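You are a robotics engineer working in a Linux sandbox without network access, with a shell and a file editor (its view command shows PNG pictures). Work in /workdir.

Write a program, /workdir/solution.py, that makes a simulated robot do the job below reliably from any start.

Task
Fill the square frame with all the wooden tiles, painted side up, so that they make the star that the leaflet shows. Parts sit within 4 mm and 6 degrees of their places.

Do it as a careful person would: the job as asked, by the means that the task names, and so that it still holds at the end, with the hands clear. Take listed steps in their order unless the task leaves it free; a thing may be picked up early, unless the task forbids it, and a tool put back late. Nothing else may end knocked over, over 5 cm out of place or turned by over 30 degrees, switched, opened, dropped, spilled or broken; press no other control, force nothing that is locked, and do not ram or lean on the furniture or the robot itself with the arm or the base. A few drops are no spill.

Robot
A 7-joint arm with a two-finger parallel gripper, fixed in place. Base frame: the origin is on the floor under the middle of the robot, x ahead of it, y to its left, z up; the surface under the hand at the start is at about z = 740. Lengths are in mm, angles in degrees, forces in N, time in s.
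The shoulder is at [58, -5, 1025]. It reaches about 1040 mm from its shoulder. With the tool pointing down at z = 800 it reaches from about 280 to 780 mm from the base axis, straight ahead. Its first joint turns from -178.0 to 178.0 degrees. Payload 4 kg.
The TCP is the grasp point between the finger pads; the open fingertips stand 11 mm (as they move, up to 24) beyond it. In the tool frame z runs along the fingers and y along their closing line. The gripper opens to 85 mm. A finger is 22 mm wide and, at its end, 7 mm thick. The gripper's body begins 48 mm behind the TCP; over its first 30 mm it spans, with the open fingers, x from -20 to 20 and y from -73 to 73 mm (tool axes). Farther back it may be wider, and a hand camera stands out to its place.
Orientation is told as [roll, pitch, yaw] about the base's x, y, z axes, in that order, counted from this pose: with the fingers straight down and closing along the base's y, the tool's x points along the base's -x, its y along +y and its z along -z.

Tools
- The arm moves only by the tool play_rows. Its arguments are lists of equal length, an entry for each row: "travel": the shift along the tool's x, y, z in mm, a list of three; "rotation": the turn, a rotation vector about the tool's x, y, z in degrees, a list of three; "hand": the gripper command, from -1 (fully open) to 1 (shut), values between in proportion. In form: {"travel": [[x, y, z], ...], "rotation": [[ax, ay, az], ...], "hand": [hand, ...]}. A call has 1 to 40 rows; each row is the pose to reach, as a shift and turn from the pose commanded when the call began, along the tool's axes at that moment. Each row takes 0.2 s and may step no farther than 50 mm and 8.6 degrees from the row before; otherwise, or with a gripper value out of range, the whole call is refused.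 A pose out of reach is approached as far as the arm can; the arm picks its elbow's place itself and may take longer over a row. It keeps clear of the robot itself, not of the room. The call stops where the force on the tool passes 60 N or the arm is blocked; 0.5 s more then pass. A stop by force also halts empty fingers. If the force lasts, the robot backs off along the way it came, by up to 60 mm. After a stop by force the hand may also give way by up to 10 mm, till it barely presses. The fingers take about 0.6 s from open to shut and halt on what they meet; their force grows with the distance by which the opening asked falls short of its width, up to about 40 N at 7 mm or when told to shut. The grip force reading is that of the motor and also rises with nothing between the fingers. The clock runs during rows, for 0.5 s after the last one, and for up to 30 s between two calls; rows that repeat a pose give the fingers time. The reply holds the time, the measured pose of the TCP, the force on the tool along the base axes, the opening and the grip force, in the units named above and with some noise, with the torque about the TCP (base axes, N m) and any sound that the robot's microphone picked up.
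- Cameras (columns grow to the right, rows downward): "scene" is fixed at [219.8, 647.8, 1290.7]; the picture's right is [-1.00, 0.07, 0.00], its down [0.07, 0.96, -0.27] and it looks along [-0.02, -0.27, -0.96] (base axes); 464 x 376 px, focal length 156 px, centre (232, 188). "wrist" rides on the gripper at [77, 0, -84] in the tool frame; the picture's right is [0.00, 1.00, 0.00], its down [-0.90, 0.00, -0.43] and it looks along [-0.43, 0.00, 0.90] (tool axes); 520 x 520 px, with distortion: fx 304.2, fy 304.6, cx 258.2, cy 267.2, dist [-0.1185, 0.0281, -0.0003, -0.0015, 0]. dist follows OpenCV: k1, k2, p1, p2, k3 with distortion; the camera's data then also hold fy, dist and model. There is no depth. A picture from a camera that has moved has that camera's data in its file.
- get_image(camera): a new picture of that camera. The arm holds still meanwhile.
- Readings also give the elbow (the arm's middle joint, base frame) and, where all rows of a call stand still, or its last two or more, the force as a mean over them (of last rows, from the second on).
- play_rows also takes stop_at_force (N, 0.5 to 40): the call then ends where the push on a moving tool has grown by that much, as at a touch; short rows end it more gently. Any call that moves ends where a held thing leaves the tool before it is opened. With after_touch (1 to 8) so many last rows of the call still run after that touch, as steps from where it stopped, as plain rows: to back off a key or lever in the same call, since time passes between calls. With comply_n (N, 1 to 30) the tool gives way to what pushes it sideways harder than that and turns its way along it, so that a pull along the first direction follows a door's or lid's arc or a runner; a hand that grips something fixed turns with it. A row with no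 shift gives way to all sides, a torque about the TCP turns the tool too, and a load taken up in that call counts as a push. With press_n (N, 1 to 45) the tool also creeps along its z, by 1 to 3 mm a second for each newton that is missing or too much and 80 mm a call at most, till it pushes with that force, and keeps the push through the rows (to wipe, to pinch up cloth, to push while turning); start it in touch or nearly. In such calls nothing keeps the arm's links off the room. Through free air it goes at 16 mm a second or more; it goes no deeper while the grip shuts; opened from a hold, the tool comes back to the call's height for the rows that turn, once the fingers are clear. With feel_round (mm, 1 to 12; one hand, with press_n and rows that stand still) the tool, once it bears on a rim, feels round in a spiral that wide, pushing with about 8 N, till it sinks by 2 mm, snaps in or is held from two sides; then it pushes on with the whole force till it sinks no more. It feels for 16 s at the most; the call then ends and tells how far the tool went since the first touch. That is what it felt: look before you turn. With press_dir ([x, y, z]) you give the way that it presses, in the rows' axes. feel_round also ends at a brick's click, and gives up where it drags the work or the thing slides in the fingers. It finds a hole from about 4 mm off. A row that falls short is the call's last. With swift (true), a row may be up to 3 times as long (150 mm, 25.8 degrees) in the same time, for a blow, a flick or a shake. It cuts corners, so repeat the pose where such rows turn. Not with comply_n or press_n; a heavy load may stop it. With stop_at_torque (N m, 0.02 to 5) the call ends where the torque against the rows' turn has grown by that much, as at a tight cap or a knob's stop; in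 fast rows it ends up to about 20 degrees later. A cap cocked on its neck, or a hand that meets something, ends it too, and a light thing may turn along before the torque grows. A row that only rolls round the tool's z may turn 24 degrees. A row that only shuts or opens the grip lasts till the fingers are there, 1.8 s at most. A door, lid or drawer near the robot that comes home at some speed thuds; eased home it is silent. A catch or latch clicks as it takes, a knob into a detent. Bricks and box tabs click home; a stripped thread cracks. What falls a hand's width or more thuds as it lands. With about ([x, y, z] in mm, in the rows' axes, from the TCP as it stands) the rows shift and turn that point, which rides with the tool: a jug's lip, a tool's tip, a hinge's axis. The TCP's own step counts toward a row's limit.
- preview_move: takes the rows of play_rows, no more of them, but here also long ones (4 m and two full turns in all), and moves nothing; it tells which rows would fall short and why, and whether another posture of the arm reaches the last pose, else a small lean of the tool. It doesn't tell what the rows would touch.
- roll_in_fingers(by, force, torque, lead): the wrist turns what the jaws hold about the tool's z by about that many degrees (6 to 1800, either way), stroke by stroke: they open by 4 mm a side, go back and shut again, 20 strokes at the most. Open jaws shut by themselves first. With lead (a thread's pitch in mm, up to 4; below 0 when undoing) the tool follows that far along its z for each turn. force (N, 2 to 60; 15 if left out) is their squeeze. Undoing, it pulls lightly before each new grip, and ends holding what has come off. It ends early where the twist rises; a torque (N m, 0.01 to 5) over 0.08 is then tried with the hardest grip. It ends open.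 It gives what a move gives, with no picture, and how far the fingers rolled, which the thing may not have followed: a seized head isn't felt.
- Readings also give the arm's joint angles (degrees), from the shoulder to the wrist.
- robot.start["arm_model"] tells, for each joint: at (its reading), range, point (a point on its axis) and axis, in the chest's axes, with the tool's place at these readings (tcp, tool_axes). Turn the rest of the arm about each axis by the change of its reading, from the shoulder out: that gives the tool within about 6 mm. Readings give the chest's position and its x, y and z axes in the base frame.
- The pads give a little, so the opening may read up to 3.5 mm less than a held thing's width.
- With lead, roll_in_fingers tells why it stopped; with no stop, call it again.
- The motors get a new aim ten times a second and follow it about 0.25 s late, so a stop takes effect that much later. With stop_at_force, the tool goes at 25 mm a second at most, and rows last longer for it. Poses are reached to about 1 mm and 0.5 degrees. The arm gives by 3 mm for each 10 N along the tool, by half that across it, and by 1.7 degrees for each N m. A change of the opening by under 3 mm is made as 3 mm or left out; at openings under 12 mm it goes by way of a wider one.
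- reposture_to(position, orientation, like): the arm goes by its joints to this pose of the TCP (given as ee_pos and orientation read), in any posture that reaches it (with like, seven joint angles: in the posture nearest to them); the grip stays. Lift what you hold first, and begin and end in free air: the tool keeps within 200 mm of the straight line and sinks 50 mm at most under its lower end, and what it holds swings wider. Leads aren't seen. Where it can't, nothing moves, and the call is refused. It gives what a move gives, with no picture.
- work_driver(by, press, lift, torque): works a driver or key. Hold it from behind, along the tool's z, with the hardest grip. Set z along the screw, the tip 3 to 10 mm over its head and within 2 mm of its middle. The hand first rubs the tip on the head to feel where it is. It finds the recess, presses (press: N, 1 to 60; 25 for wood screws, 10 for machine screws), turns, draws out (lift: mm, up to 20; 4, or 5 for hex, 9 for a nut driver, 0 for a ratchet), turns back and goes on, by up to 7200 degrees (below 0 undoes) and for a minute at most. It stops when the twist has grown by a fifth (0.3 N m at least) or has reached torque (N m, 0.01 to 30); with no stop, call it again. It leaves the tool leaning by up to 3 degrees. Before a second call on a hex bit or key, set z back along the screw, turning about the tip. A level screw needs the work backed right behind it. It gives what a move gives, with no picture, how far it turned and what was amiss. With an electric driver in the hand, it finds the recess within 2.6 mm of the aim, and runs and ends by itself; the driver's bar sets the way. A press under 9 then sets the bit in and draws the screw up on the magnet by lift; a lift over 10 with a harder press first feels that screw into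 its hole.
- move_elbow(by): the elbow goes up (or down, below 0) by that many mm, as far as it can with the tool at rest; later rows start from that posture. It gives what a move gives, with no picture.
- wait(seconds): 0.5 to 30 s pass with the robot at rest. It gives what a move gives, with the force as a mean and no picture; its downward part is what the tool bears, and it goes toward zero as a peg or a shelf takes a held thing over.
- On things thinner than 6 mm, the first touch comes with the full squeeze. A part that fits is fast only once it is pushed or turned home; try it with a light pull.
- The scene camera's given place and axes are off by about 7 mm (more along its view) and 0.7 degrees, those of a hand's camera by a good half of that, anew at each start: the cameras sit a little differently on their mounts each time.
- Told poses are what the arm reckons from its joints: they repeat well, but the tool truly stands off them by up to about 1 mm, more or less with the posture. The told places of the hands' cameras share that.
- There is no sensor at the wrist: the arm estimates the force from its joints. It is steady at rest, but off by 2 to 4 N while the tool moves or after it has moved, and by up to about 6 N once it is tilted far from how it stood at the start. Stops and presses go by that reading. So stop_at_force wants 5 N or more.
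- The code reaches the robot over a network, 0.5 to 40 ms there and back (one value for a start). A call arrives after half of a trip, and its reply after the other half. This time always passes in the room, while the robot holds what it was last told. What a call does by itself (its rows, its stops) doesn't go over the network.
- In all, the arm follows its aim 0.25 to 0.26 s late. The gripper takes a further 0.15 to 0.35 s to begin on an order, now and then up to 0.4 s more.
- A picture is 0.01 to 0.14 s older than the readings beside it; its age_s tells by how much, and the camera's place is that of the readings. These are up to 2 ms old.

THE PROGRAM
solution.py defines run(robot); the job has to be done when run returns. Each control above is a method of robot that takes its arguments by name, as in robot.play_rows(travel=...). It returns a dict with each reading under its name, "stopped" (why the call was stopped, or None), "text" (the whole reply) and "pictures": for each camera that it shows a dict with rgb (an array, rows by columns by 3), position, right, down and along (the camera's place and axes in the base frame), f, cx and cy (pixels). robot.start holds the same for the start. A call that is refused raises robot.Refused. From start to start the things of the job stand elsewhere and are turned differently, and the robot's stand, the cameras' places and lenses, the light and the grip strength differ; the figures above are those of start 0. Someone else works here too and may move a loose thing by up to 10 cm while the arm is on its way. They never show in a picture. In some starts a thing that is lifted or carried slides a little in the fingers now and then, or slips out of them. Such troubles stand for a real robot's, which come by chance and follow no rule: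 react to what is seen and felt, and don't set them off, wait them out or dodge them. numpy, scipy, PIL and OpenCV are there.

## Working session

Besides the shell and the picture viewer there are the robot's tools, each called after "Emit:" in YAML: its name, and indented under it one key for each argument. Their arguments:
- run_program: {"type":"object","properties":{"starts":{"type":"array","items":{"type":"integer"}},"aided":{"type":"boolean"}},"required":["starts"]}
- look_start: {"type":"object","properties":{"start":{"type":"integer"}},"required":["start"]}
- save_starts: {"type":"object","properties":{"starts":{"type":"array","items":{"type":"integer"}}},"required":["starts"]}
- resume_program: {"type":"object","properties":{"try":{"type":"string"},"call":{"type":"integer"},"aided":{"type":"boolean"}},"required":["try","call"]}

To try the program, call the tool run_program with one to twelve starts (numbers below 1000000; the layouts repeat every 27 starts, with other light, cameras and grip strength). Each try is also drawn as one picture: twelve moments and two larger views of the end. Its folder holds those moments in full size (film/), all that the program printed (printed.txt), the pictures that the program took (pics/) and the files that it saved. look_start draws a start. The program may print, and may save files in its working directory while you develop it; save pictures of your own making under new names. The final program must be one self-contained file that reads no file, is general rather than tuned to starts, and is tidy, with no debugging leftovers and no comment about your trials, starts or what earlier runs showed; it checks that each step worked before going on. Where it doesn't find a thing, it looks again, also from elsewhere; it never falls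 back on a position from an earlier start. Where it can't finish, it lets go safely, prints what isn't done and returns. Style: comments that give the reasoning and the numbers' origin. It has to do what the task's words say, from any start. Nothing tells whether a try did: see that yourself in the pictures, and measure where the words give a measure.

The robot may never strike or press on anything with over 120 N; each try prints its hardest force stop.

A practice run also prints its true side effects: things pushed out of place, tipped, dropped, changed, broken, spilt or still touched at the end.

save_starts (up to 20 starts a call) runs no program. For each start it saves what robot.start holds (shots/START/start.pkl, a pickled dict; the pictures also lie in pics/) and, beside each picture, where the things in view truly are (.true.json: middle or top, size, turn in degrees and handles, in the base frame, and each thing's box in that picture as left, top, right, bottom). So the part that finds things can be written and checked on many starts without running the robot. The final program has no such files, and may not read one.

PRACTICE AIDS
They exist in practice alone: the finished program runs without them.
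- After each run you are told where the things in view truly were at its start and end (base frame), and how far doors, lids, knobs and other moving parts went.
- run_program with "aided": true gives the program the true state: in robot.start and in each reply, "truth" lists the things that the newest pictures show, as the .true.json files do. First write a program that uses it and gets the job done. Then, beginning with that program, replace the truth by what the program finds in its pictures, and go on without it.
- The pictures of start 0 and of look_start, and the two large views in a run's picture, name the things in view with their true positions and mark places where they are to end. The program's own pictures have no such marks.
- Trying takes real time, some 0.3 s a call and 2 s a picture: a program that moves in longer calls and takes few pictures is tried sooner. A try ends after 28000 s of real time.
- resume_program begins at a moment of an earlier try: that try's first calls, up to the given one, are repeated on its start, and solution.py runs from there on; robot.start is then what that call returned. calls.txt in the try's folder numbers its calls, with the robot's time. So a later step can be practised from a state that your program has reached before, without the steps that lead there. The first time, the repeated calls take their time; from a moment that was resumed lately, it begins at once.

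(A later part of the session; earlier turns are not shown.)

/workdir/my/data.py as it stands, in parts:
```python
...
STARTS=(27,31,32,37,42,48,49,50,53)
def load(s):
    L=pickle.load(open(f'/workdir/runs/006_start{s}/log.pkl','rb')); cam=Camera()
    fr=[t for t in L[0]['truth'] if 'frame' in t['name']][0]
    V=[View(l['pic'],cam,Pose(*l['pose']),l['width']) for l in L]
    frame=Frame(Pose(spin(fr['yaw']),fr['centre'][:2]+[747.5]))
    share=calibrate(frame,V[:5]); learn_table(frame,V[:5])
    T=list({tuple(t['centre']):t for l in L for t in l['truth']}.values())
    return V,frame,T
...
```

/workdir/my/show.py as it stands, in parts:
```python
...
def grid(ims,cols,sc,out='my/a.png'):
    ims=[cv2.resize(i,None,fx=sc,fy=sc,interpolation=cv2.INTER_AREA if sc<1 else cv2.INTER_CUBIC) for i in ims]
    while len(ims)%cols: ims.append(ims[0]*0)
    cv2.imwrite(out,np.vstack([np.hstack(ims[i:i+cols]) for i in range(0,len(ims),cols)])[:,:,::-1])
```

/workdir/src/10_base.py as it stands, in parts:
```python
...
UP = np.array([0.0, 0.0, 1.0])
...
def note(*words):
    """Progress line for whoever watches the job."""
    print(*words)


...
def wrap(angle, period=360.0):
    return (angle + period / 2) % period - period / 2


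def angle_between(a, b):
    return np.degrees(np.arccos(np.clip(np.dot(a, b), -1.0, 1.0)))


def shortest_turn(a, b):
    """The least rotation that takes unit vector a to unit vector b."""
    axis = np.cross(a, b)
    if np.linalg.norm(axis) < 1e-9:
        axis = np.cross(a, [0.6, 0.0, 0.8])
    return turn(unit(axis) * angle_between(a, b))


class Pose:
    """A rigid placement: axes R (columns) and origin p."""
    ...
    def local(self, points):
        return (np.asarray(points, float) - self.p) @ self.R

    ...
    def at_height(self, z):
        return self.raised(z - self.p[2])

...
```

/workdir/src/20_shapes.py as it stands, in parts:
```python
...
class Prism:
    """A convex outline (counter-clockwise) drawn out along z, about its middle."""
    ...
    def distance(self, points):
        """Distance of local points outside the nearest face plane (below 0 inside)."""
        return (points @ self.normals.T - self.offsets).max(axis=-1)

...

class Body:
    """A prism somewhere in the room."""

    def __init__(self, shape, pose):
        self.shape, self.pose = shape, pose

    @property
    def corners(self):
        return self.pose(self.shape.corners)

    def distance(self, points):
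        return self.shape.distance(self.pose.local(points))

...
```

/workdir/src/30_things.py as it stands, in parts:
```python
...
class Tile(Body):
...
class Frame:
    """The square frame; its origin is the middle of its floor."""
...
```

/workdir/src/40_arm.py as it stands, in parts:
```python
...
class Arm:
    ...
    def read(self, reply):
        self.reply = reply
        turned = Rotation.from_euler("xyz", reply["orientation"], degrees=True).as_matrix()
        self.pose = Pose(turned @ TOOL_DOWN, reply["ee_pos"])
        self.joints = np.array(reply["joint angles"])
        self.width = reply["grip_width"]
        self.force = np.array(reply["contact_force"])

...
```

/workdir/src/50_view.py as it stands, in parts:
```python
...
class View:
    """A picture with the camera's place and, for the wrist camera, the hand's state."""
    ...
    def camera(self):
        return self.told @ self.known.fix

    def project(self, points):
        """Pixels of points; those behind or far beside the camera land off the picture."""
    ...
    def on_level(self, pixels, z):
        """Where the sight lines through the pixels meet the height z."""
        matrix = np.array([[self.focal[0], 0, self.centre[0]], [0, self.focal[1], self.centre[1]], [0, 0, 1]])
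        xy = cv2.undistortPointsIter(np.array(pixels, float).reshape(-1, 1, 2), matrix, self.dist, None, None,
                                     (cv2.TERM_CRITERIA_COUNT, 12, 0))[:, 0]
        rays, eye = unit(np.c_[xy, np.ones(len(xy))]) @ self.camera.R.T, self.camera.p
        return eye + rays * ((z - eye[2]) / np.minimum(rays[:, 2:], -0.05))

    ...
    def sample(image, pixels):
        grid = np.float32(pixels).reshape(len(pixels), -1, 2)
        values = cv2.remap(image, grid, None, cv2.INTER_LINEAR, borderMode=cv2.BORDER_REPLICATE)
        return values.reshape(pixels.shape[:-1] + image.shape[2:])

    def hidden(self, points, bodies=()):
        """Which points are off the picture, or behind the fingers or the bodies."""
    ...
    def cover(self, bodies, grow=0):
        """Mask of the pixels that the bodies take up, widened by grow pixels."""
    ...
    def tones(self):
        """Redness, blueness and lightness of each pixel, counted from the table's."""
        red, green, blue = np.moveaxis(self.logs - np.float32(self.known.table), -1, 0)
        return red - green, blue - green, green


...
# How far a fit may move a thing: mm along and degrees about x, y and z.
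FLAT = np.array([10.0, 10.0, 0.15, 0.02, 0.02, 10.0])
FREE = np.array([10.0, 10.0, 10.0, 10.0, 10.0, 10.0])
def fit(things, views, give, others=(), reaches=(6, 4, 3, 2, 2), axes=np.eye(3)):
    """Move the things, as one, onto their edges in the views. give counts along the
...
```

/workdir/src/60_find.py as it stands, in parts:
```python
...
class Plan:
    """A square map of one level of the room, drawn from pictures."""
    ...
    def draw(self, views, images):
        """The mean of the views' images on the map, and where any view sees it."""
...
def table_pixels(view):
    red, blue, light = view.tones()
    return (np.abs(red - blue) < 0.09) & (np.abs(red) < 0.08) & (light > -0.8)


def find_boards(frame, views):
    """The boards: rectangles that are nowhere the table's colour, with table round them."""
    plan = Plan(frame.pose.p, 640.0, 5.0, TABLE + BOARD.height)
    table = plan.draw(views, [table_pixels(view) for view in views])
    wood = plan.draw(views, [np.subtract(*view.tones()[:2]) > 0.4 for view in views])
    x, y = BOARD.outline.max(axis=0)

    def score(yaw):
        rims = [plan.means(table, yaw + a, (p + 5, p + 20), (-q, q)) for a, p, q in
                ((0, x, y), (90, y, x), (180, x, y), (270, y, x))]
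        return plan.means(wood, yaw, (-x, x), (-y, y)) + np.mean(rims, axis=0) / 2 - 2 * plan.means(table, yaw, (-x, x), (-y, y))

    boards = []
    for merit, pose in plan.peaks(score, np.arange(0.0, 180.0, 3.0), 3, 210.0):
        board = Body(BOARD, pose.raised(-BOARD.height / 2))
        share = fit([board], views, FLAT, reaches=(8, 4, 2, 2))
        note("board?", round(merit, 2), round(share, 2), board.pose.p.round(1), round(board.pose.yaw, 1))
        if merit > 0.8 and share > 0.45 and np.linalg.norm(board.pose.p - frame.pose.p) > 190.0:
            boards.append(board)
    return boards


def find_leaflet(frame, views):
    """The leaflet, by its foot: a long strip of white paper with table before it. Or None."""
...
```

View /workdir/my/a.png

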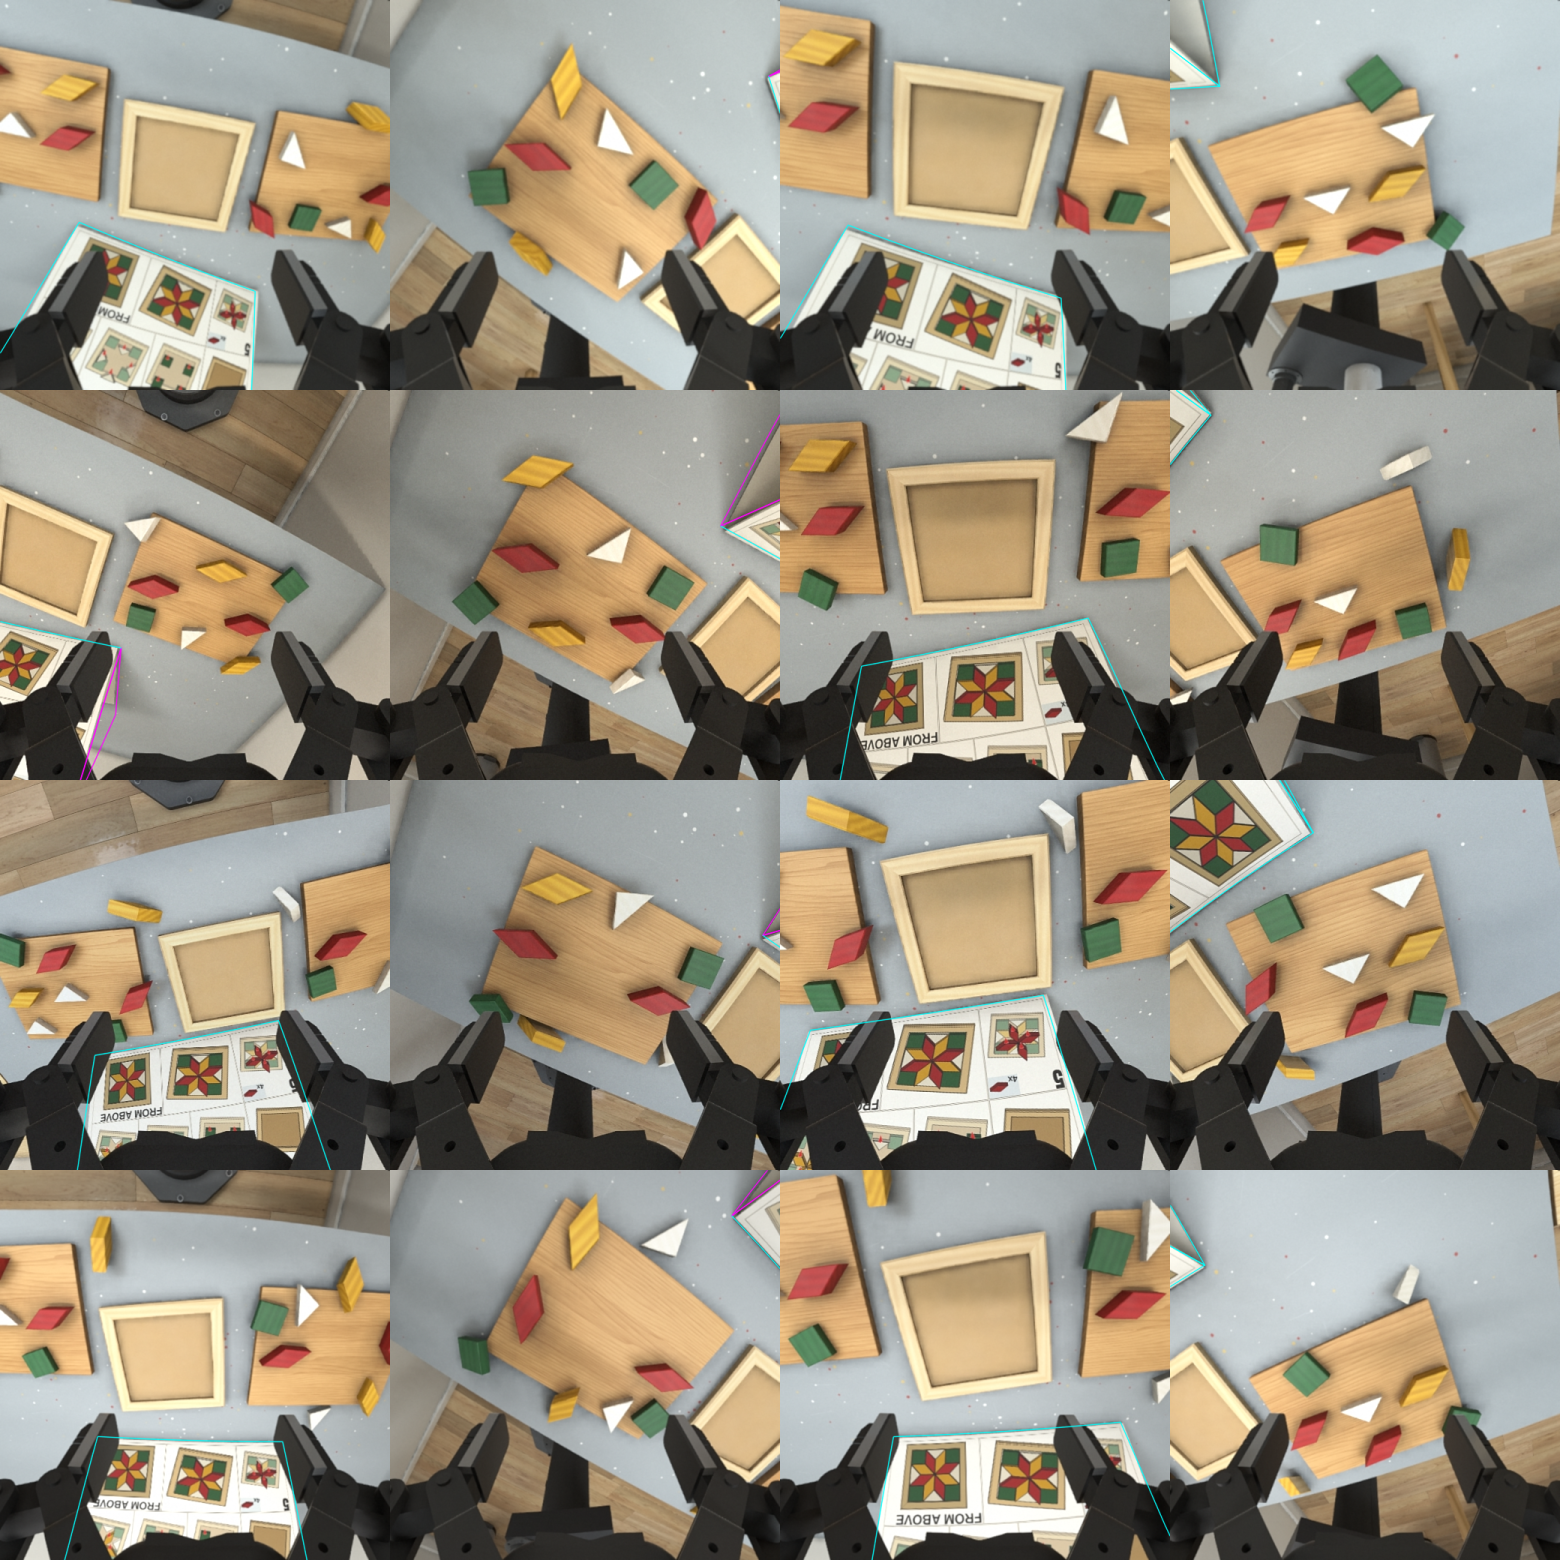

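```bash
cd /workdir; python3 - <<'E'
p='/workdir/src/60_find.py'; s=open(p).read()
s+='''

def find_table(frame, views):
    """The part of the table top that has been seen, as a slab."""
    plan = Plan(frame.pose.p, 800.0, 8.0, TABLE)
    table = cv2.morphologyEx(np.uint8(plan.draw(views, [table_pixels(view) for view in views])[0] > 0.5),
                             cv2.MORPH_OPEN, np.ones((3, 3)))
    labels = cv2.connectedComponents(table)[1]
    near = labels[(np.linalg.norm(plan.points - frame.pose.p, axis=2) < 300.0) & (table > 0)]
    sizes = np.bincount(near)
    points = plan.points[np.isin(labels, np.flatnonzero(sizes > 0.1 * sizes.max()))]
    return Body(Prism(hull(points), 40.0), Pose(p=UP * (TABLE - 20.0)))
'''
open(p,'w').write(s)
p='/workdir/src/20_shapes.py'; s=open(p).read()
s=s.replace('''class Body:''','''def hull(points):
    """The convex outline of points in the plane, counter-clockwise, true to 4 mm."""
    outline = cv2.convexHull(np.float32(points[:, :2]), clockwise=False)
    return cv2.approxPolyDP(outline, 4.0, True)[:, 0]


class Body:''')
open(p,'w').write(s)
E
cat > src/65_tiles.py <<'E'


# --------------------------------------------------------- finding the tiles

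class Room:
    """All that is known to stand on the table."""

    def __init__(self, frame):
        self.frame, self.table, self.leaflet, self.boards, self.tiles = frame, None, None, [], []

    @property
    def bases(self):
        return self.boards + self.frame.bodies

    @property
    def bodies(self):
        return self.bases + self.tiles + ([self.leaflet] if self.leaflet else [])

    def near(self, point, reach):
        return [body for body in self.bodies if body.distance(point) < reach]

    def level(self, point):
        """The height of what a tile with its middle over this point would lie on."""
        tops = [body.corners[0, 2] for body in self.bases if body.distance(np.r_[point[:2], body.pose.p[2]]) < 0]
        return max(tops, default=TABLE)


def colour_maps(view, room):
    """For each kind's paint and for bare wood, how much each pixel looks like it,
    from -1 to 1; 0 where it can't be told. The limits lie midway between the tones
    of the paints and those of the boards (redness 0.26, blueness -0.37) and table."""
    red, blue, light = view.tones()
    warm = red - blue
    maps = {SQUARE: (-red - 0.14) / 0.07, RED: (red - 0.58) / 0.12,
            YELLOW: np.minimum(-blue - red - 0.3, red - 0.05) / 0.08}
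    # White paint is pale against wood. Against the table it is only a little
    # warmer or lighter, so there it is held against the table close by.
    on_wood, on_table = view.cover(room.bases, 0), view.cover([room.table])
    plain = np.float32(table_pixels(view) & ~on_wood & (light < 0.35))
    around = [cv2.blur(tone * plain, (121, 121)) / (cv2.blur(plain, (121, 121)) + 0.02) for tone in (warm, light)]
    stands_out = np.maximum((cv2.GaussianBlur(warm, (0, 0), 1.0) - around[0] - 0.045) / 0.025, (light - around[1] - 0.25) / 0.08)
    pale = np.minimum.reduce([(0.3 - warm) / 0.05, (red + 0.08) / 0.04, (light + 0.9) / 0.2])
    maps[TRIANGLE] = np.where(cv2.erode(np.uint8(on_wood), np.ones((7, 7))), pale, np.minimum(pale, stands_out))
    maps["bare"] = np.minimum.reduce([(warm - 0.22) / 0.05, (0.5 - warm) / 0.05, (red - 0.04) / 0.04, (light + 0.7) / 0.2])
    unknown = view.cover(view.fingers + ([room.leaflet] if room.leaflet else []), 4)
    maps = {key: np.clip(image, -1.0, 1.0) * ~unknown for key, image in maps.items()}
    # The frame's rim is bare wood too, and beyond the table are wall and floor.
    for key, doubt in ((TRIANGLE, ~on_table), ("bare", ~on_table | view.cover(room.frame.bodies[1:], 3))):
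        maps[key][doubt & (maps[key] > 0)] = 0.0
    return maps
E
cat >> my/data.py <<'E'
def load_room(s):
    import os
    V,frame,T=load(s); f=f'/tmp/room{s}.pkl'; room=Room(frame)
    if os.path.exists(f): a,b,c=pickle.load(open(f,'rb'))
    else:
        t=find_table(frame,V[5:]); l=find_leaflet(frame,V[5:])
        a,b,c=[(x.pose.R,x.pose.p) for x in find_boards(frame,V[5:])],(l.pose.R,l.pose.p),t.shape.outline; pickle.dump((a,b,c),open(f,'wb'))
    room.boards=[Body(BOARD,Pose(*x)) for x in a]; room.leaflet=Body(LEAFLET,Pose(*b)); room.table=Body(Prism(c,40.),Pose(p=UP*720))
    return V,room,T
E
cat > my/t3.py <<'E'
exec(open('/workdir/my/data.py').read())
ims=[]
for s,ii in ((31,(7,14)),(37,(10,7)),(48,(7,5)),(50,(10,14)),(53,(5,7)),(42,(10,8))):
    V,room,T=load_room(s)
    for i in ii:
        v=V[i]; M=colour_maps(v,room); im=np.zeros((520,520,3))
        for k,c in ((SQUARE,(0,255,0)),(RED,(255,0,0)),(YELLOW,(255,255,0)),(TRIANGLE,(255,255,255)),('bare',(255,0,255))):
            im+=np.clip(M[k],0,1)[...,None]*c
        im+=(M[TRIANGLE]==0)[...,None]*np.array([0,0,90])
        ims+=[v.rgb[:400],np.clip(im,0,255).astype('u1')[:400]]
grid(ims,4,0.75)
E
python3 my/t3.py >/dev/null
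```

```text
(no output)
```

View /workdir/my/a.png

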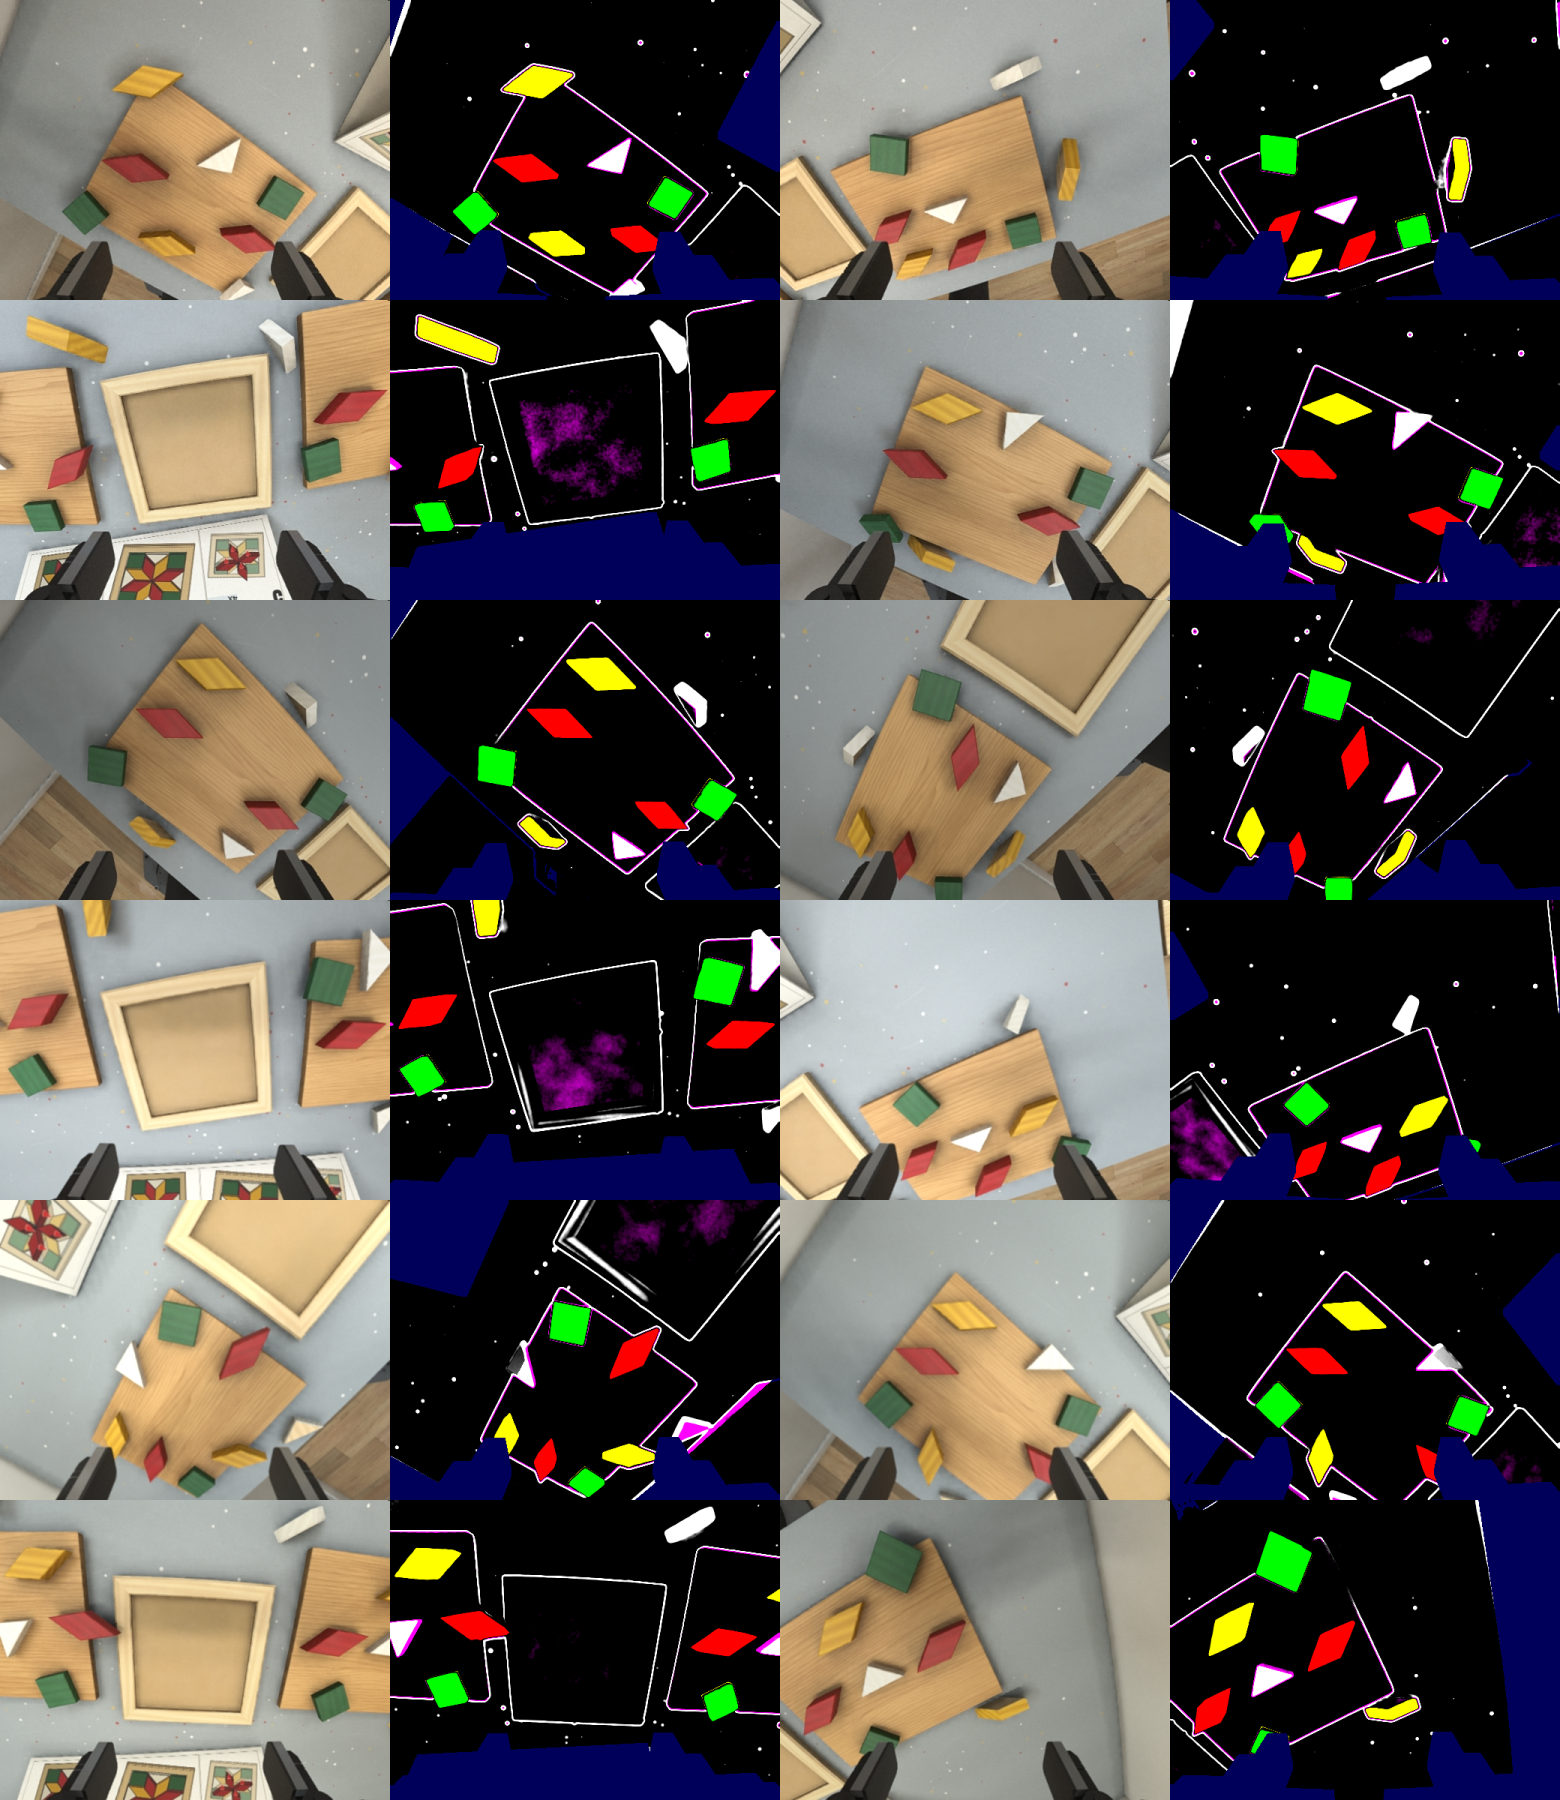

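```bash
cd /workdir; python3 - <<'E'
p='/workdir/src/65_tiles.py'; s=open(p).read()
s=s[:s.index('def colour_maps')]
s+='''def colour_maps(view, room):
    """For each kind's paint and for bare wood, how much each pixel looks like it,
    from -1 to 1; 0 where it can't be told. The limits lie midway between the tones
    of the paints and those of the boards (redness 0.26, blueness -0.37) and table."""
    red, blue, light = view.tones()
    warm = red - blue
    maps = {SQUARE: (-red - 0.14) / 0.07, RED: (red - 0.58) / 0.12,
            YELLOW: np.minimum(-blue - red - 0.3, red - 0.05) / 0.08}
    # White paint is pale against wood, though its sides take on some of the wood's glow.
    pale = np.maximum((blue + 0.17) / 0.04, np.minimum((blue + 0.24) / 0.06, 0.0))
    pale = np.minimum.reduce([pale, (red + 0.08) / 0.04, (0.35 - red) / 0.05, (light + 0.9) / 0.2])
    # Against the table it is only a little warmer or lighter than the table close by.
    on_wood = view.cover(room.bases)
    plain = np.float32(table_pixels(view) & ~on_wood & (light < 0.35))
    around = [cv2.blur(tone * plain, (121, 121)) / (cv2.blur(plain, (121, 121)) + 0.02) for tone in (warm, light)]
    unlike = np.maximum((cv2.GaussianBlur(warm, (0, 0), 1.0) - around[0] - 0.045) / 0.025,
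                        (light - around[1] - 0.25) / 0.08)
    maps[TRIANGLE] = np.where(cv2.erode(np.uint8(on_wood), np.ones((7, 7))), pale, np.minimum(pale, unlike))
    # Bare wood says little where boards or frame are the background.
    bare = np.minimum.reduce([(-blue - 0.13) / 0.04, (red + 0.02) / 0.04, -maps[RED], -maps[YELLOW]])
    maps["bare"] = np.minimum(bare, np.where(on_wood, np.clip((blue + 0.3) / 0.08, 0.0, 0.5), 1.0))
    # The rim is as pale as a tile, and so are wall and floor beyond the table.
    grid = np.stack(np.meshgrid(*(np.linspace(0, n - 1, 65) for n in view.size)), -1)
    beyond = room.table.distance(view.on_level(grid, TABLE - 1.0)).reshape(65, 65)
    doubt = (cv2.resize(beyond, tuple(view.size)) > 0) & ~on_wood | view.cover(room.frame.bodies[1:], 2)
    for key in (TRIANGLE, "bare"):
        # Opening removes the thin fringe where wood blurs into the table.
        maps[key] = cv2.morphologyEx(np.where(doubt, np.minimum(maps[key], 0), maps[key]), cv2.MORPH_OPEN, np.ones((5, 5)))
    unknown = view.cover(view.fingers + ([room.leaflet] if room.leaflet else []), 4)
    unknown[[0, -1]] = unknown[:, [0, -1]] = True
    return {key: np.float32(np.clip(image, -1.0, 1.0) * ~unknown) for key, image in maps.items()}


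def area_sum(row_sums, pixels, edges, count=12):
    """For many convex figures at once, the sum of an image over each. row_sums are
    its running sums along the rows; pixels holds each figure's corners."""
    a, b = (pixels[:, edges[:, k], None] for k in (0, 1))
    top, bottom = a[..., 1].min(axis=1), a[..., 1].max(axis=1)
    y = top + (bottom - top) * (np.arange(count, dtype=np.float32) + 0.5) / count
    part = (y[:, None] - a[..., 1]) / (b[..., 1] - a[..., 1] + 1e-4)
    x, crossed = a[..., 0] + part * (b[..., 0] - a[..., 0]), np.abs(part - 0.5) <= 0.501
    left, right = (View.sample(row_sums, np.stack([k * np.where(crossed, k * x, -3e4).max(axis=1) - 0.5, y], -1))
                   for k in (-1, 1))
    return ((right - left) * (bottom - top)).mean(axis=1)


class Match:
    """How well poses of a tile near a point fit the colours in some views."""

    def __init__(self, kind, point, views, maps):
        self.kind, self.looks = kind, []
        for view, colours in zip(views, maps):
            scale = (view.camera.local(point)[2] / view.focal[0]) ** 2 / len(views)
            self.looks.append((view, np.cumsum(colours[kind] * np.float32(scale), axis=1),
                               np.cumsum((colours["bare"] - colours[kind]) * np.float32(scale), axis=1)))
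        edges = np.array(kind.shape.edges)
        self.outline = np.vstack([edges[(edges[:, 2] < 2)], edges[(edges[:, 2] > edges[:, 3]) & (edges[:, 3] > 1)]])
        self.underside = edges[edges[:, 2] == 1]

    def __call__(self, R, p):
        """The area (square mm) of right colour under each pose, less that of wrong colour."""
        corners = np.einsum("nij,cj->nci", R, self.kind.shape.corners) + p[:, None]
        score = -30.0 * np.maximum(TABLE - 1.0 - corners[..., 2].min(axis=1), 0.0)
        for view, paint, bare in self.looks:
            pixels = np.float32(view.project(corners))
            shows = np.einsum("ni,ni->n", R[..., 2], p - view.camera.p) > self.kind.height / 2
            score += area_sum(paint, pixels, self.outline) + shows * area_sum(bare, pixels, self.underside)
        return score

    def climb(self, R, p, spread, rounds=14, axes=np.eye(3)):
        """Improve many poses by ever smaller random steps, dropping the worst on the
        way. spread counts as give does in fit. Returns the survivors, best first."""
        dice, score = np.random.default_rng(len(p)), self(R, p)
        for k in range(rounds):
            keep = np.argsort(-score)[:max(int(80 * 0.8 ** k), 8)]
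            R, p, score, n = R[keep], p[keep], score[keep], len(keep)
            tries = 480 // n
            steps = dice.normal(size=(tries * n, 2, 3)) * np.reshape(spread, (2, 3)) * 0.85 ** k
            steps = steps * dice.uniform(0.2, 1.0, (tries * n, 1, 1)) @ axes.T
            new_R = Rotation.from_rotvec(steps[:, 1], degrees=True).as_matrix() @ np.tile(R, (tries, 1, 1))
            new_p = steps[:, 0] + np.tile(p, (tries, 1))
            new = self(new_R, new_p)
            best = new.reshape(tries, n).argmax(axis=0) * n + np.arange(n)
            better = new[best] > score
            R[better], p[better], score[better] = new_R[best[better]], new_p[best[better]], new[best[better]]
        return [Pose(R[i], p[i]) for i in np.argsort(-score)]


def seeing(views, point, bodies=(), most=5):
    """Indices of the nearest views that show the point well."""
    probes = point + np.array([[0, 0, 0], [18, 0, 0], [-18, 0, 0], [0, 18, 0], [0, -18, 0]])
    good = [i for i, view in enumerate(views) if not view.hidden(probes, bodies).any()]
    return sorted(good, key=lambda i: np.linalg.norm(views[i].camera.p - point))[:most]


def settle(tile, views, room):
    """Fit a tile to its edges. If it then lies about flat on something, it lies
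    exactly so. Returns the share of its edges that the views bear out."""
    others = room.near(tile.pose.p, 80.0)
    share = fit([tile], views, FREE if len(views) > 1 else [10, 10, 2, 3, 3, 10], others)
    z = room.level(tile.pose.p) + tile.kind.height / 2
    if abs(wrap(tile.tilt, 180.0)) < 6.0 and abs(tile.pose.p[2] - z) < 3.0:
        up = tile.pose.R[:, 2]
        flat = Tile(tile.kind, Pose(shortest_turn(up, UP * np.sign(up[2])) @ tile.pose.R, tile.pose.p).at_height(z))
        flat_share = fit([flat], views, FLAT * [1, 1, 3, 1, 1, 1], [body for body in others if body is not tile], (3, 2, 2))
        if flat_share > 0.8 * share:
            tile.pose, share = flat.pose.at_height(z), flat_share
    return share


def locate(kind, seed, views, maps, room):
    """The tile of this kind near the seed, in whatever way it lies; or None."""
    dice = np.random.default_rng(0)
    R = Rotation.from_quat(dice.normal(size=(1800, 4))).as_matrix()
    p = seed + dice.normal(size=(1800, 3)) * [7.0, 7.0, 4.0]
    # Most tiles lie flat, so a third of the first guesses do.
    R[:600] = Rotation.from_euler("xz", np.c_[180 * (np.arange(600) % 4 == 0), dice.uniform(0, 360, 600)], True).as_matrix()
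    p[:600, 2] = room.level(seed) + kind.height / 2
    match = Match(kind, seed, views, maps)
    best, tried = (0.0, None, 0.0, 0.0), []
    for pose in match.climb(R, p, [6.0, 6.0, 5.0, 16.0, 16.0, 16.0]):
        if any(angle_between(pose.R[:, 2], other) < 10.0 for other in tried):
            continue
        tried.append(pose.R[:, 2])
        tile = Tile(kind, pose)
        share = settle(tile, views, room)
        area = match(tile.pose.R[None], tile.pose.p[None])[0]
        if share * area > best[0]:
            best = share * area, tile, share, area
    _, tile, share, area = best
    note("tile?", kind.name, seed.round(), len(views), len(tried), "share %.2f area %.0f" % (share, area), tile and (tile.pose.p.round(1), round(tile.tilt)))
    if share > 0.5 and area > 250.0 and all(body.distance(tile.pose.p) > 3.0 for body in room.bodies):
        return tile
    return None


def find_tiles(views, room):
    """Add the tiles that the views show and the room doesn't hold yet."""
    maps = [colour_maps(view, room) for view in views]

    def strike_out(tiles):
        for view, colours in zip(views, maps):
            explained = view.cover(tiles, 2)
            for image in colours.values():
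                image[explained] = 0.0

    strike_out(room.tiles)
    for kind in (SQUARE, RED, YELLOW, TRIANGLE):
        seeds = []
        for view, colours in zip(views, maps):
            blobs = (colours[kind] > 0.2) | ((colours["bare"] > 0.3) & (kind is TRIANGLE))
            _, _, stats, middles = cv2.connectedComponentsWithStats(cv2.morphologyEx(np.uint8(blobs), cv2.MORPH_OPEN, np.ones((4, 4))))
            for pixels, middle in zip(stats[1:, 4], middles[1:]):
                point = view.on_level([middle], TABLE + 22.0)[0]
                area = pixels * (view.camera.local(point)[2] / view.focal[0]) ** 2
                if 200.0 < area < 15000.0 and room.table.distance(point - UP * 40.0) < 10.0:
                    seeds.append((area, point))
        tried = []
        for _, seed in sorted(seeds, key=lambda entry: -entry[0]):
            found = [tile.pose.p for tile in room.tiles if tile.kind is kind]
            near = seeing(views, seed, [room.leaflet] if room.leaflet else [])
            if len(near) < 2 or any(np.linalg.norm(seed - p) < 20.0 for p in tried + found):
                continue
            if not any(views[i].sample(maps[i][key], views[i].project(seed[None]))[0] > 0 for i in near for key in (kind, "bare")):
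                continue
            tried.append(seed)
            tile = locate(kind, seed, [views[i] for i in near], [maps[i] for i in near], room)
            if tile:
                room.tiles.append(tile)
                strike_out([tile])
'''
open(p,'w').write(s)
E
cat > my/t4.py <<'E'
exec(open('/workdir/my/data.py').read())
verbose=len(sys.argv)>1
for s in map(int,sys.argv[1:]) if verbose else STARTS:
    if not verbose: note=lambda *a:None
    V,room,T=load_room(s); t=time.time()
    find_tiles(V[5:],room); print('START',s,round(time.time()-t,1),[sum(t.kind is k for t in room.tiles) for k in KINDS])
    pickle.dump([(KINDS.index(t.kind),t.pose.R,t.pose.p) for t in room.tiles],open(f'/tmp/tiles{s}.pkl','wb'))
    left=list(room.tiles); errs=[]
    for tr in T:
        if tr['name'][-4:]!='tile': continue
        c=lambda t:t.pose([LEG/6*(t.kind is TRIANGLE),0,0])
        m=min(room.tiles,key=lambda t:np.linalg.norm(c(t)-tr['centre'])); e=c(m)-tr['centre']
        if np.linalg.norm(e)<20 and m in left: left.remove(m)
        errs.append(e)
        if np.linalg.norm(e)>2.5 or abs(m.tilt-tr['tilt'])>2.5: print('  ',tr['name'],tr['centre'],tr['tilt'],'got',m.kind.name,e,round(m.tilt))
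    print('   extra',[(t.kind.name,t.pose.p,round(t.tilt)) for t in left],'med',np.median(errs,0))
E
python3 my/t4.py 37
```

```text
tile? green square [648. 109. 762.] 5 1 share 0.90 area 1841 (array([651.6, 109.3, 764.7]), 0)
tile? green square [ 98. 631. 762.] 2 1 share 0.71 area 1915 (array([ 99.1, 631.6, 764.1]), 28)
tile? green square [399. 608. 762.] 4 2 share 0.90 area 1867 (array([399.5, 607.5, 764.7]), 0)
tile? green square [712. 339. 762.] 5 3 share 0.89 area 1789 (array([707.7, 339. , 764.7]), 0)
tile? red diamond [616. 184. 762.] 5 1 share 0.92 area 1888 (array([615.8, 191.6, 770.2]), 0)
tile? red diamond [607. 348. 762.] 4 1 share 0.87 area 1718 (array([607.1, 342.8, 770.2]), 0)
tile? red diamond [181. 703. 762.] 5 1 share 0.88 area 1699 (array([184.4, 705.9, 770.2]), 0)
tile? red diamond [328. 589. 762.] 5 1 share 0.85 area 1605 (array([332.2, 580.1, 770.2]), 0)
tile? yellow diamond [242. 765. 762.] 5 1 share 0.87 area 1771 (array([243.4, 756.8, 767.2]), 0)
tile? yellow diamond [730. 165. 762.] 5 1 share 0.91 area 1630 (array([729.8, 162.4, 767.2]), 0)
tile? yellow diamond [476. 271. 762.] 2 1 share 0.93 area 1664 (array([475.5, 271.5, 757.1]), 89)
tile? yellow diamond [153. 571. 762.] 4 1 share 0.86 area 1473 (array([152.2, 571.7, 757.7]), 89)
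tile? white triangle [ 84. 928. 762.] 2 1 share 0.36 area 1188 (array([ 66.1, 918.5, 753.9]), 13)
tile? white triangle [170. 997. 762.] 2 2 share 0.24 area 950 (array([144.9, 970.2, 767.8]), 121)
tile? white triangle [319. 717. 762.] 5 1 share 0.85 area 1028 (array([320.2, 713.7, 764.7]), 0)
tile? white triangle [335. 473. 762.] 2 2 share 0.90 area 1065 (array([333.5, 472. , 754. ]), 90)
tile? white triangle [790. 209. 762.] 5 2 share 0.98 area 1006 (array([788.3, 206.5, 764.7]), 0)
tile? white triangle [672. 239. 762.] 5 2 share 0.94 area 1067 (array([674.1, 235.8, 764.7]), 0)
START 37 3.3 [4, 4, 4, 4]
   triangle tile [333.0, 472.0, 756.0] 90 got white triangle [0.52 0.04 3.44] 90
   extra [] med [-0.05  0.21  1.16]
```

```bash
cd /workdir; python3 - <<'E'
p='/workdir/src/60_find.py'; s=open(p).read()
s=s.replace("share = fit([board], views, FLAT, reaches=(8, 4, 2, 2))","share = fit([board], views, FLAT, reaches=(8, 4, 2, 2))")
open(p,'w').write(s)
p='/workdir/src/50_view.py'; s=open(p).read()
s=s.replace("FLAT = np.array([10.0, 10.0, 0.15, 0.02, 0.02, 10.0])","FLAT = np.array([10.0, 10.0, 1e-3, 1e-3, 1e-3, 10.0])")
open(p,'w').write(s)
p='/workdir/src/65_tiles.py'; s=open(p).read()
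s=s.replace("FLAT * [1, 1, 3, 1, 1, 1]","FLAT + [0, 0, 0.5, 0, 0, 0]")
open(p,'w').write(s)
E
rm /tmp/room*.pkl; python3 my/t4.py
cat > my/t2.py <<'E'
exec(open('/workdir/my/data.py').read())
ims=[]
for s in STARTS:
    V,room,T=load_room(s); V=V[5:]; frame=room.frame
    plan=Plan(frame.pose.p,800,4,TABLE)
    im=np.dstack([plan.draw(V,[v.rgb[...,c] for v in V])[0] for c in range(3)]).astype('u1')
    cv2.polylines(im,[np.int32((room.table.shape.outline-plan.points[0,0,:2])/4)],True,(255,0,0))
    ims.append(im[::-1])
grid(ims,3,1.2)
E
python3 my/t2.py
```

```text
START 27 3.6 [4, 4, 4, 4]
   square tile [636.0, 295.0, 759.0] 23 got green square [0.23 0.37 1.73] 26
   triangle tile [152.0, 571.0, 764.0] 0 got white triangle [ 0.57 -1.21  2.79] 3
   diamond tile [7.0, 597.0, 758.0] 43 got yellow diamond [-0.05 -1.43  2.57] 48
   diamond tile [454.0, 192.0, 769.0] 0 got red diamond [-0.28 -1.21  3.48] 4
   extra [('red diamond', array([421.18, 348.01, 769.5 ]), 0)] med [ 0.04 -1.    0.5 ]
START 31 3.8 [4, 4, 4, 4]
   triangle tile [228.0, 683.0, 764.0] 0 got white triangle [-0.52  0.09  2.82] 3
   triangle tile [770.0, 218.0, 756.0] 90 got white triangle [-0.12  0.69  3.27] 90
   extra [('red diamond', array([512.83, 306.75, 769.5 ]), 0)] med [-0.12  0.33  0.5 ]
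START 32 3.4 [4, 4, 4, 4]
   extra [('red diamond', array([429.27, 327.66, 769.5 ]), 0)] med [ 0.   -0.86  0.  ]
START 37 3.5 [4, 4, 4, 4]
   triangle tile [333.0, 472.0, 756.0] 90 got white triangle [0.53 0.04 3.45] 90
   diamond tile [332.0, 580.0, 769.0] 0 got red diamond [ 0.27 -0.1   3.68] 1
   extra [] med [0.   0.16 0.5 ]
START 42 3.7 [4, 4, 4, 4]
   diamond tile [411.0, 135.0, 756.0] 90 got red diamond [-0.98  0.38  2.42] 88
   extra [('red diamond', array([416.45, 340.14, 771.53]), 1)] med [-0.29  0.4   0.5 ]
START 48 3.4 [4, 4, 4, 4]
   square tile [616.0, 350.0, 764.0] 0 got green square [0.06 0.34 3.27] 3
   triangle tile [666.0, 473.0, 756.0] 90 got white triangle [0.33 0.33 2.78] 89
   diamond tile [393.0, 470.0, 756.0] 90 got yellow diamond [-0.19  1.3   0.79] 87
   diamond tile [416.0, -6.0, 764.0] 22 got yellow diamond [0.34 1.76 1.78] 24
   extra [('red diamond', array([516.44, -47.84, 769.5 ]), 0)] med [0.27 0.83 0.5 ]
START 49 4.1 [3, 3, 4, 4]
   square tile [22.0, 660.0, 764.0] 0 got red diamond [102.38  33.84   5.5 ] 0
   triangle tile [178.0, 496.0, 764.0] 0 got red diamond [68.38 60.04  5.5 ] 0
   diamond tile [162.0, 816.0, 758.0] 59 got yellow diamond [ 0.33 -0.59  2.58] 60
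   diamond tile [414.0, 285.0, 761.0] 17 got yellow diamond [ 0.16 -0.58  2.7 ] 16
   extra [('red diamond', array([527.69, 303.48, 769.5 ]), 0)] med [ 0.16 -0.58  0.5 ]
START 50 3.9 [4, 4, 4, 4]
   square tile [249.0, 517.0, 764.0] 0 got green square [ 0.11 -0.69  5.31] 30
   extra [('red diamond', array([509.98, 278.5 , 769.5 ]), 0)] med [ 0.11 -0.04  0.5 ]
START 53 3.6 [4, 4, 4, 4]
   triangle tile [77.0, 541.0, 748.0] 180 got white triangle [-1.54 -2.14  0.  ] 180
   extra [('red diamond', array([449.95, 326.79, 769.5 ]), 0)] med [-0.85 -1.07  0.  ]
```

View /workdir/my/a.png

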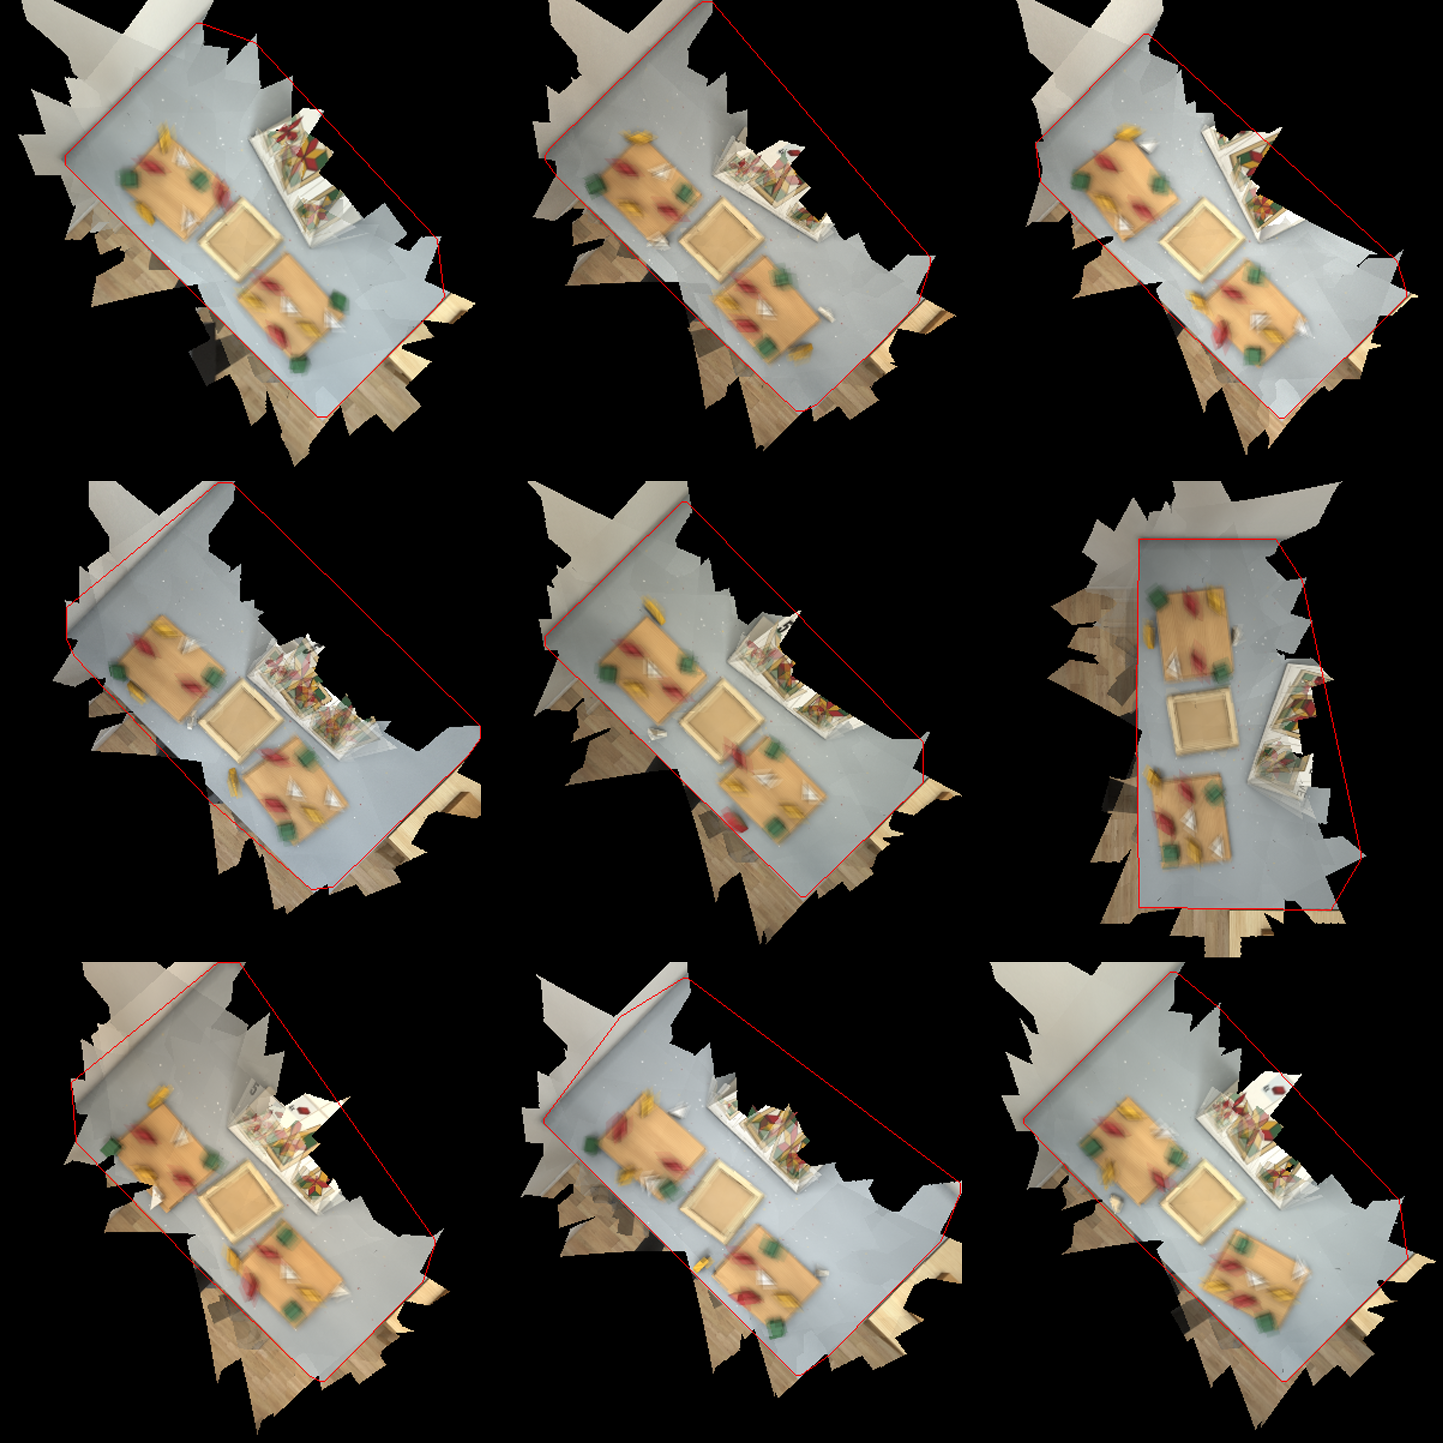

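```bash
cd /workdir; cat > my/t5.py <<'E'
exec(open('/workdir/my/data.py').read())
class Top(Tile):
    def segments(self,view):
        z=self.corners[0,2]
        return [s for s in Body.segments(self,view) if abs(s[0][2]-z)<6 and abs(s[1][2]-z)<6]
class Bot(Tile):
    def segments(self,view):
        z=self.corners[-1,2]
        return [s for s in Body.segments(self,view) if abs(s[0][2]-z)<6 and abs(s[1][2]-z)<6]
for s in STARTS:
    V,room,T=load_room(s); room.tiles=[Tile(KINDS[k],Pose(R,p)) for k,R,p in pickle.load(open(f'/tmp/tiles{s}.pkl','rb'))]
    f=Frame(room.frame.pose); fit([f],V[5:],FREE); out=[f.pose.p[2]-747.5]
    for b in room.boards:
        c=Body(BOARD,b.pose); fit([c],V[5:],FREE,room.tiles); out.append(c.pose.p[2]-748)
    D={}
    for t in room.tiles:
        if t.tilt>.01: continue
        vs=[V[5+i] for i in seeing(V[5:],t.pose.p)]
        d=[]
        for C in (Tile,Top,Bot):
            c=C(t.kind,t.pose); fit([c],vs,[10,10,10,.01,.01,10],[x for x in room.tiles if x is not t],(3,2,2)); d.append(c.pose.p[2]-t.pose.p[2])
        D.setdefault(t.kind.name[:5],[]).append(d)
    print(s,np.array(out),*[f'{k}{np.median(v,0)}' for k,v in D.items()],V[0].known.fix.p)
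E
python3 my/t5.py
```

```text
27 [-0.29  1.42  1.32] green[2.28 2.09 6.22] red d[1.51 1.41 6.02] yello[1.8  1.87 5.19] white[2.64 2.37 3.73] [ 1.44 -3.55  3.19]
31 [0.46 1.18 1.52] green[2.08 2.02 4.72] red d[2.18 1.82 5.02] yello[2.56 2.1  5.32] white[2.34 2.14 2.08] [ 2.08  0.78 -0.62]
32 [-0.1   1.32  1.18] green[1.62 1.61 5.19] red d[1.68 1.43 5.13] yello[1.69 2.13 4.65] white[2.23 1.95 1.74] [-1.7   7.71 -6.48]
37 [0.1  1.4  1.29] green[2.12 2.08 4.62] red d[2.03 1.69 4.75] yello[2.25 2.13 5.24] white[1.65 1.32 4.56] [-0.27  5.27  1.89]
42 [-0.26  1.26  1.28] green[1.97 1.85 4.62] red d[1.83 1.44 4.77] yello[1.96 1.66 4.82] white[2.05 1.68 3.57] [  0.78  -1.77 -11.37]
48 [0.29 1.2  1.11] green[1.93 1.83 4.13] red d[2.12 1.3  5.43] yello[2.45 2.64 4.76] white[0.48 0.38 3.11] [-1.2  -3.79 -1.89]
49 [-0.11  1.57  1.16] green[1.63 1.52 4.82] red d[1.76 1.77 5.41] yello[1.76 2.13 5.4 ] white[2.16 1.88 3.74] [-4.2   1.01 -3.24]
50 [-0.13  1.36  1.3 ] green[ 2.18  2.17 -1.41] red d[1.51 1.41 4.51] yello[1.86 1.68 4.35] white[2.28 2.12 4.06] [-3.04 -1.28 -2.87]
53 [-0.22  1.23  0.97] green[1.49 1.48 4.85] red d[1.79 1.36 5.18] yello[1.54 1.67 4.93] white[2.03 1.93 3.19] [ 0.12 -3.55 -4.59]
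```

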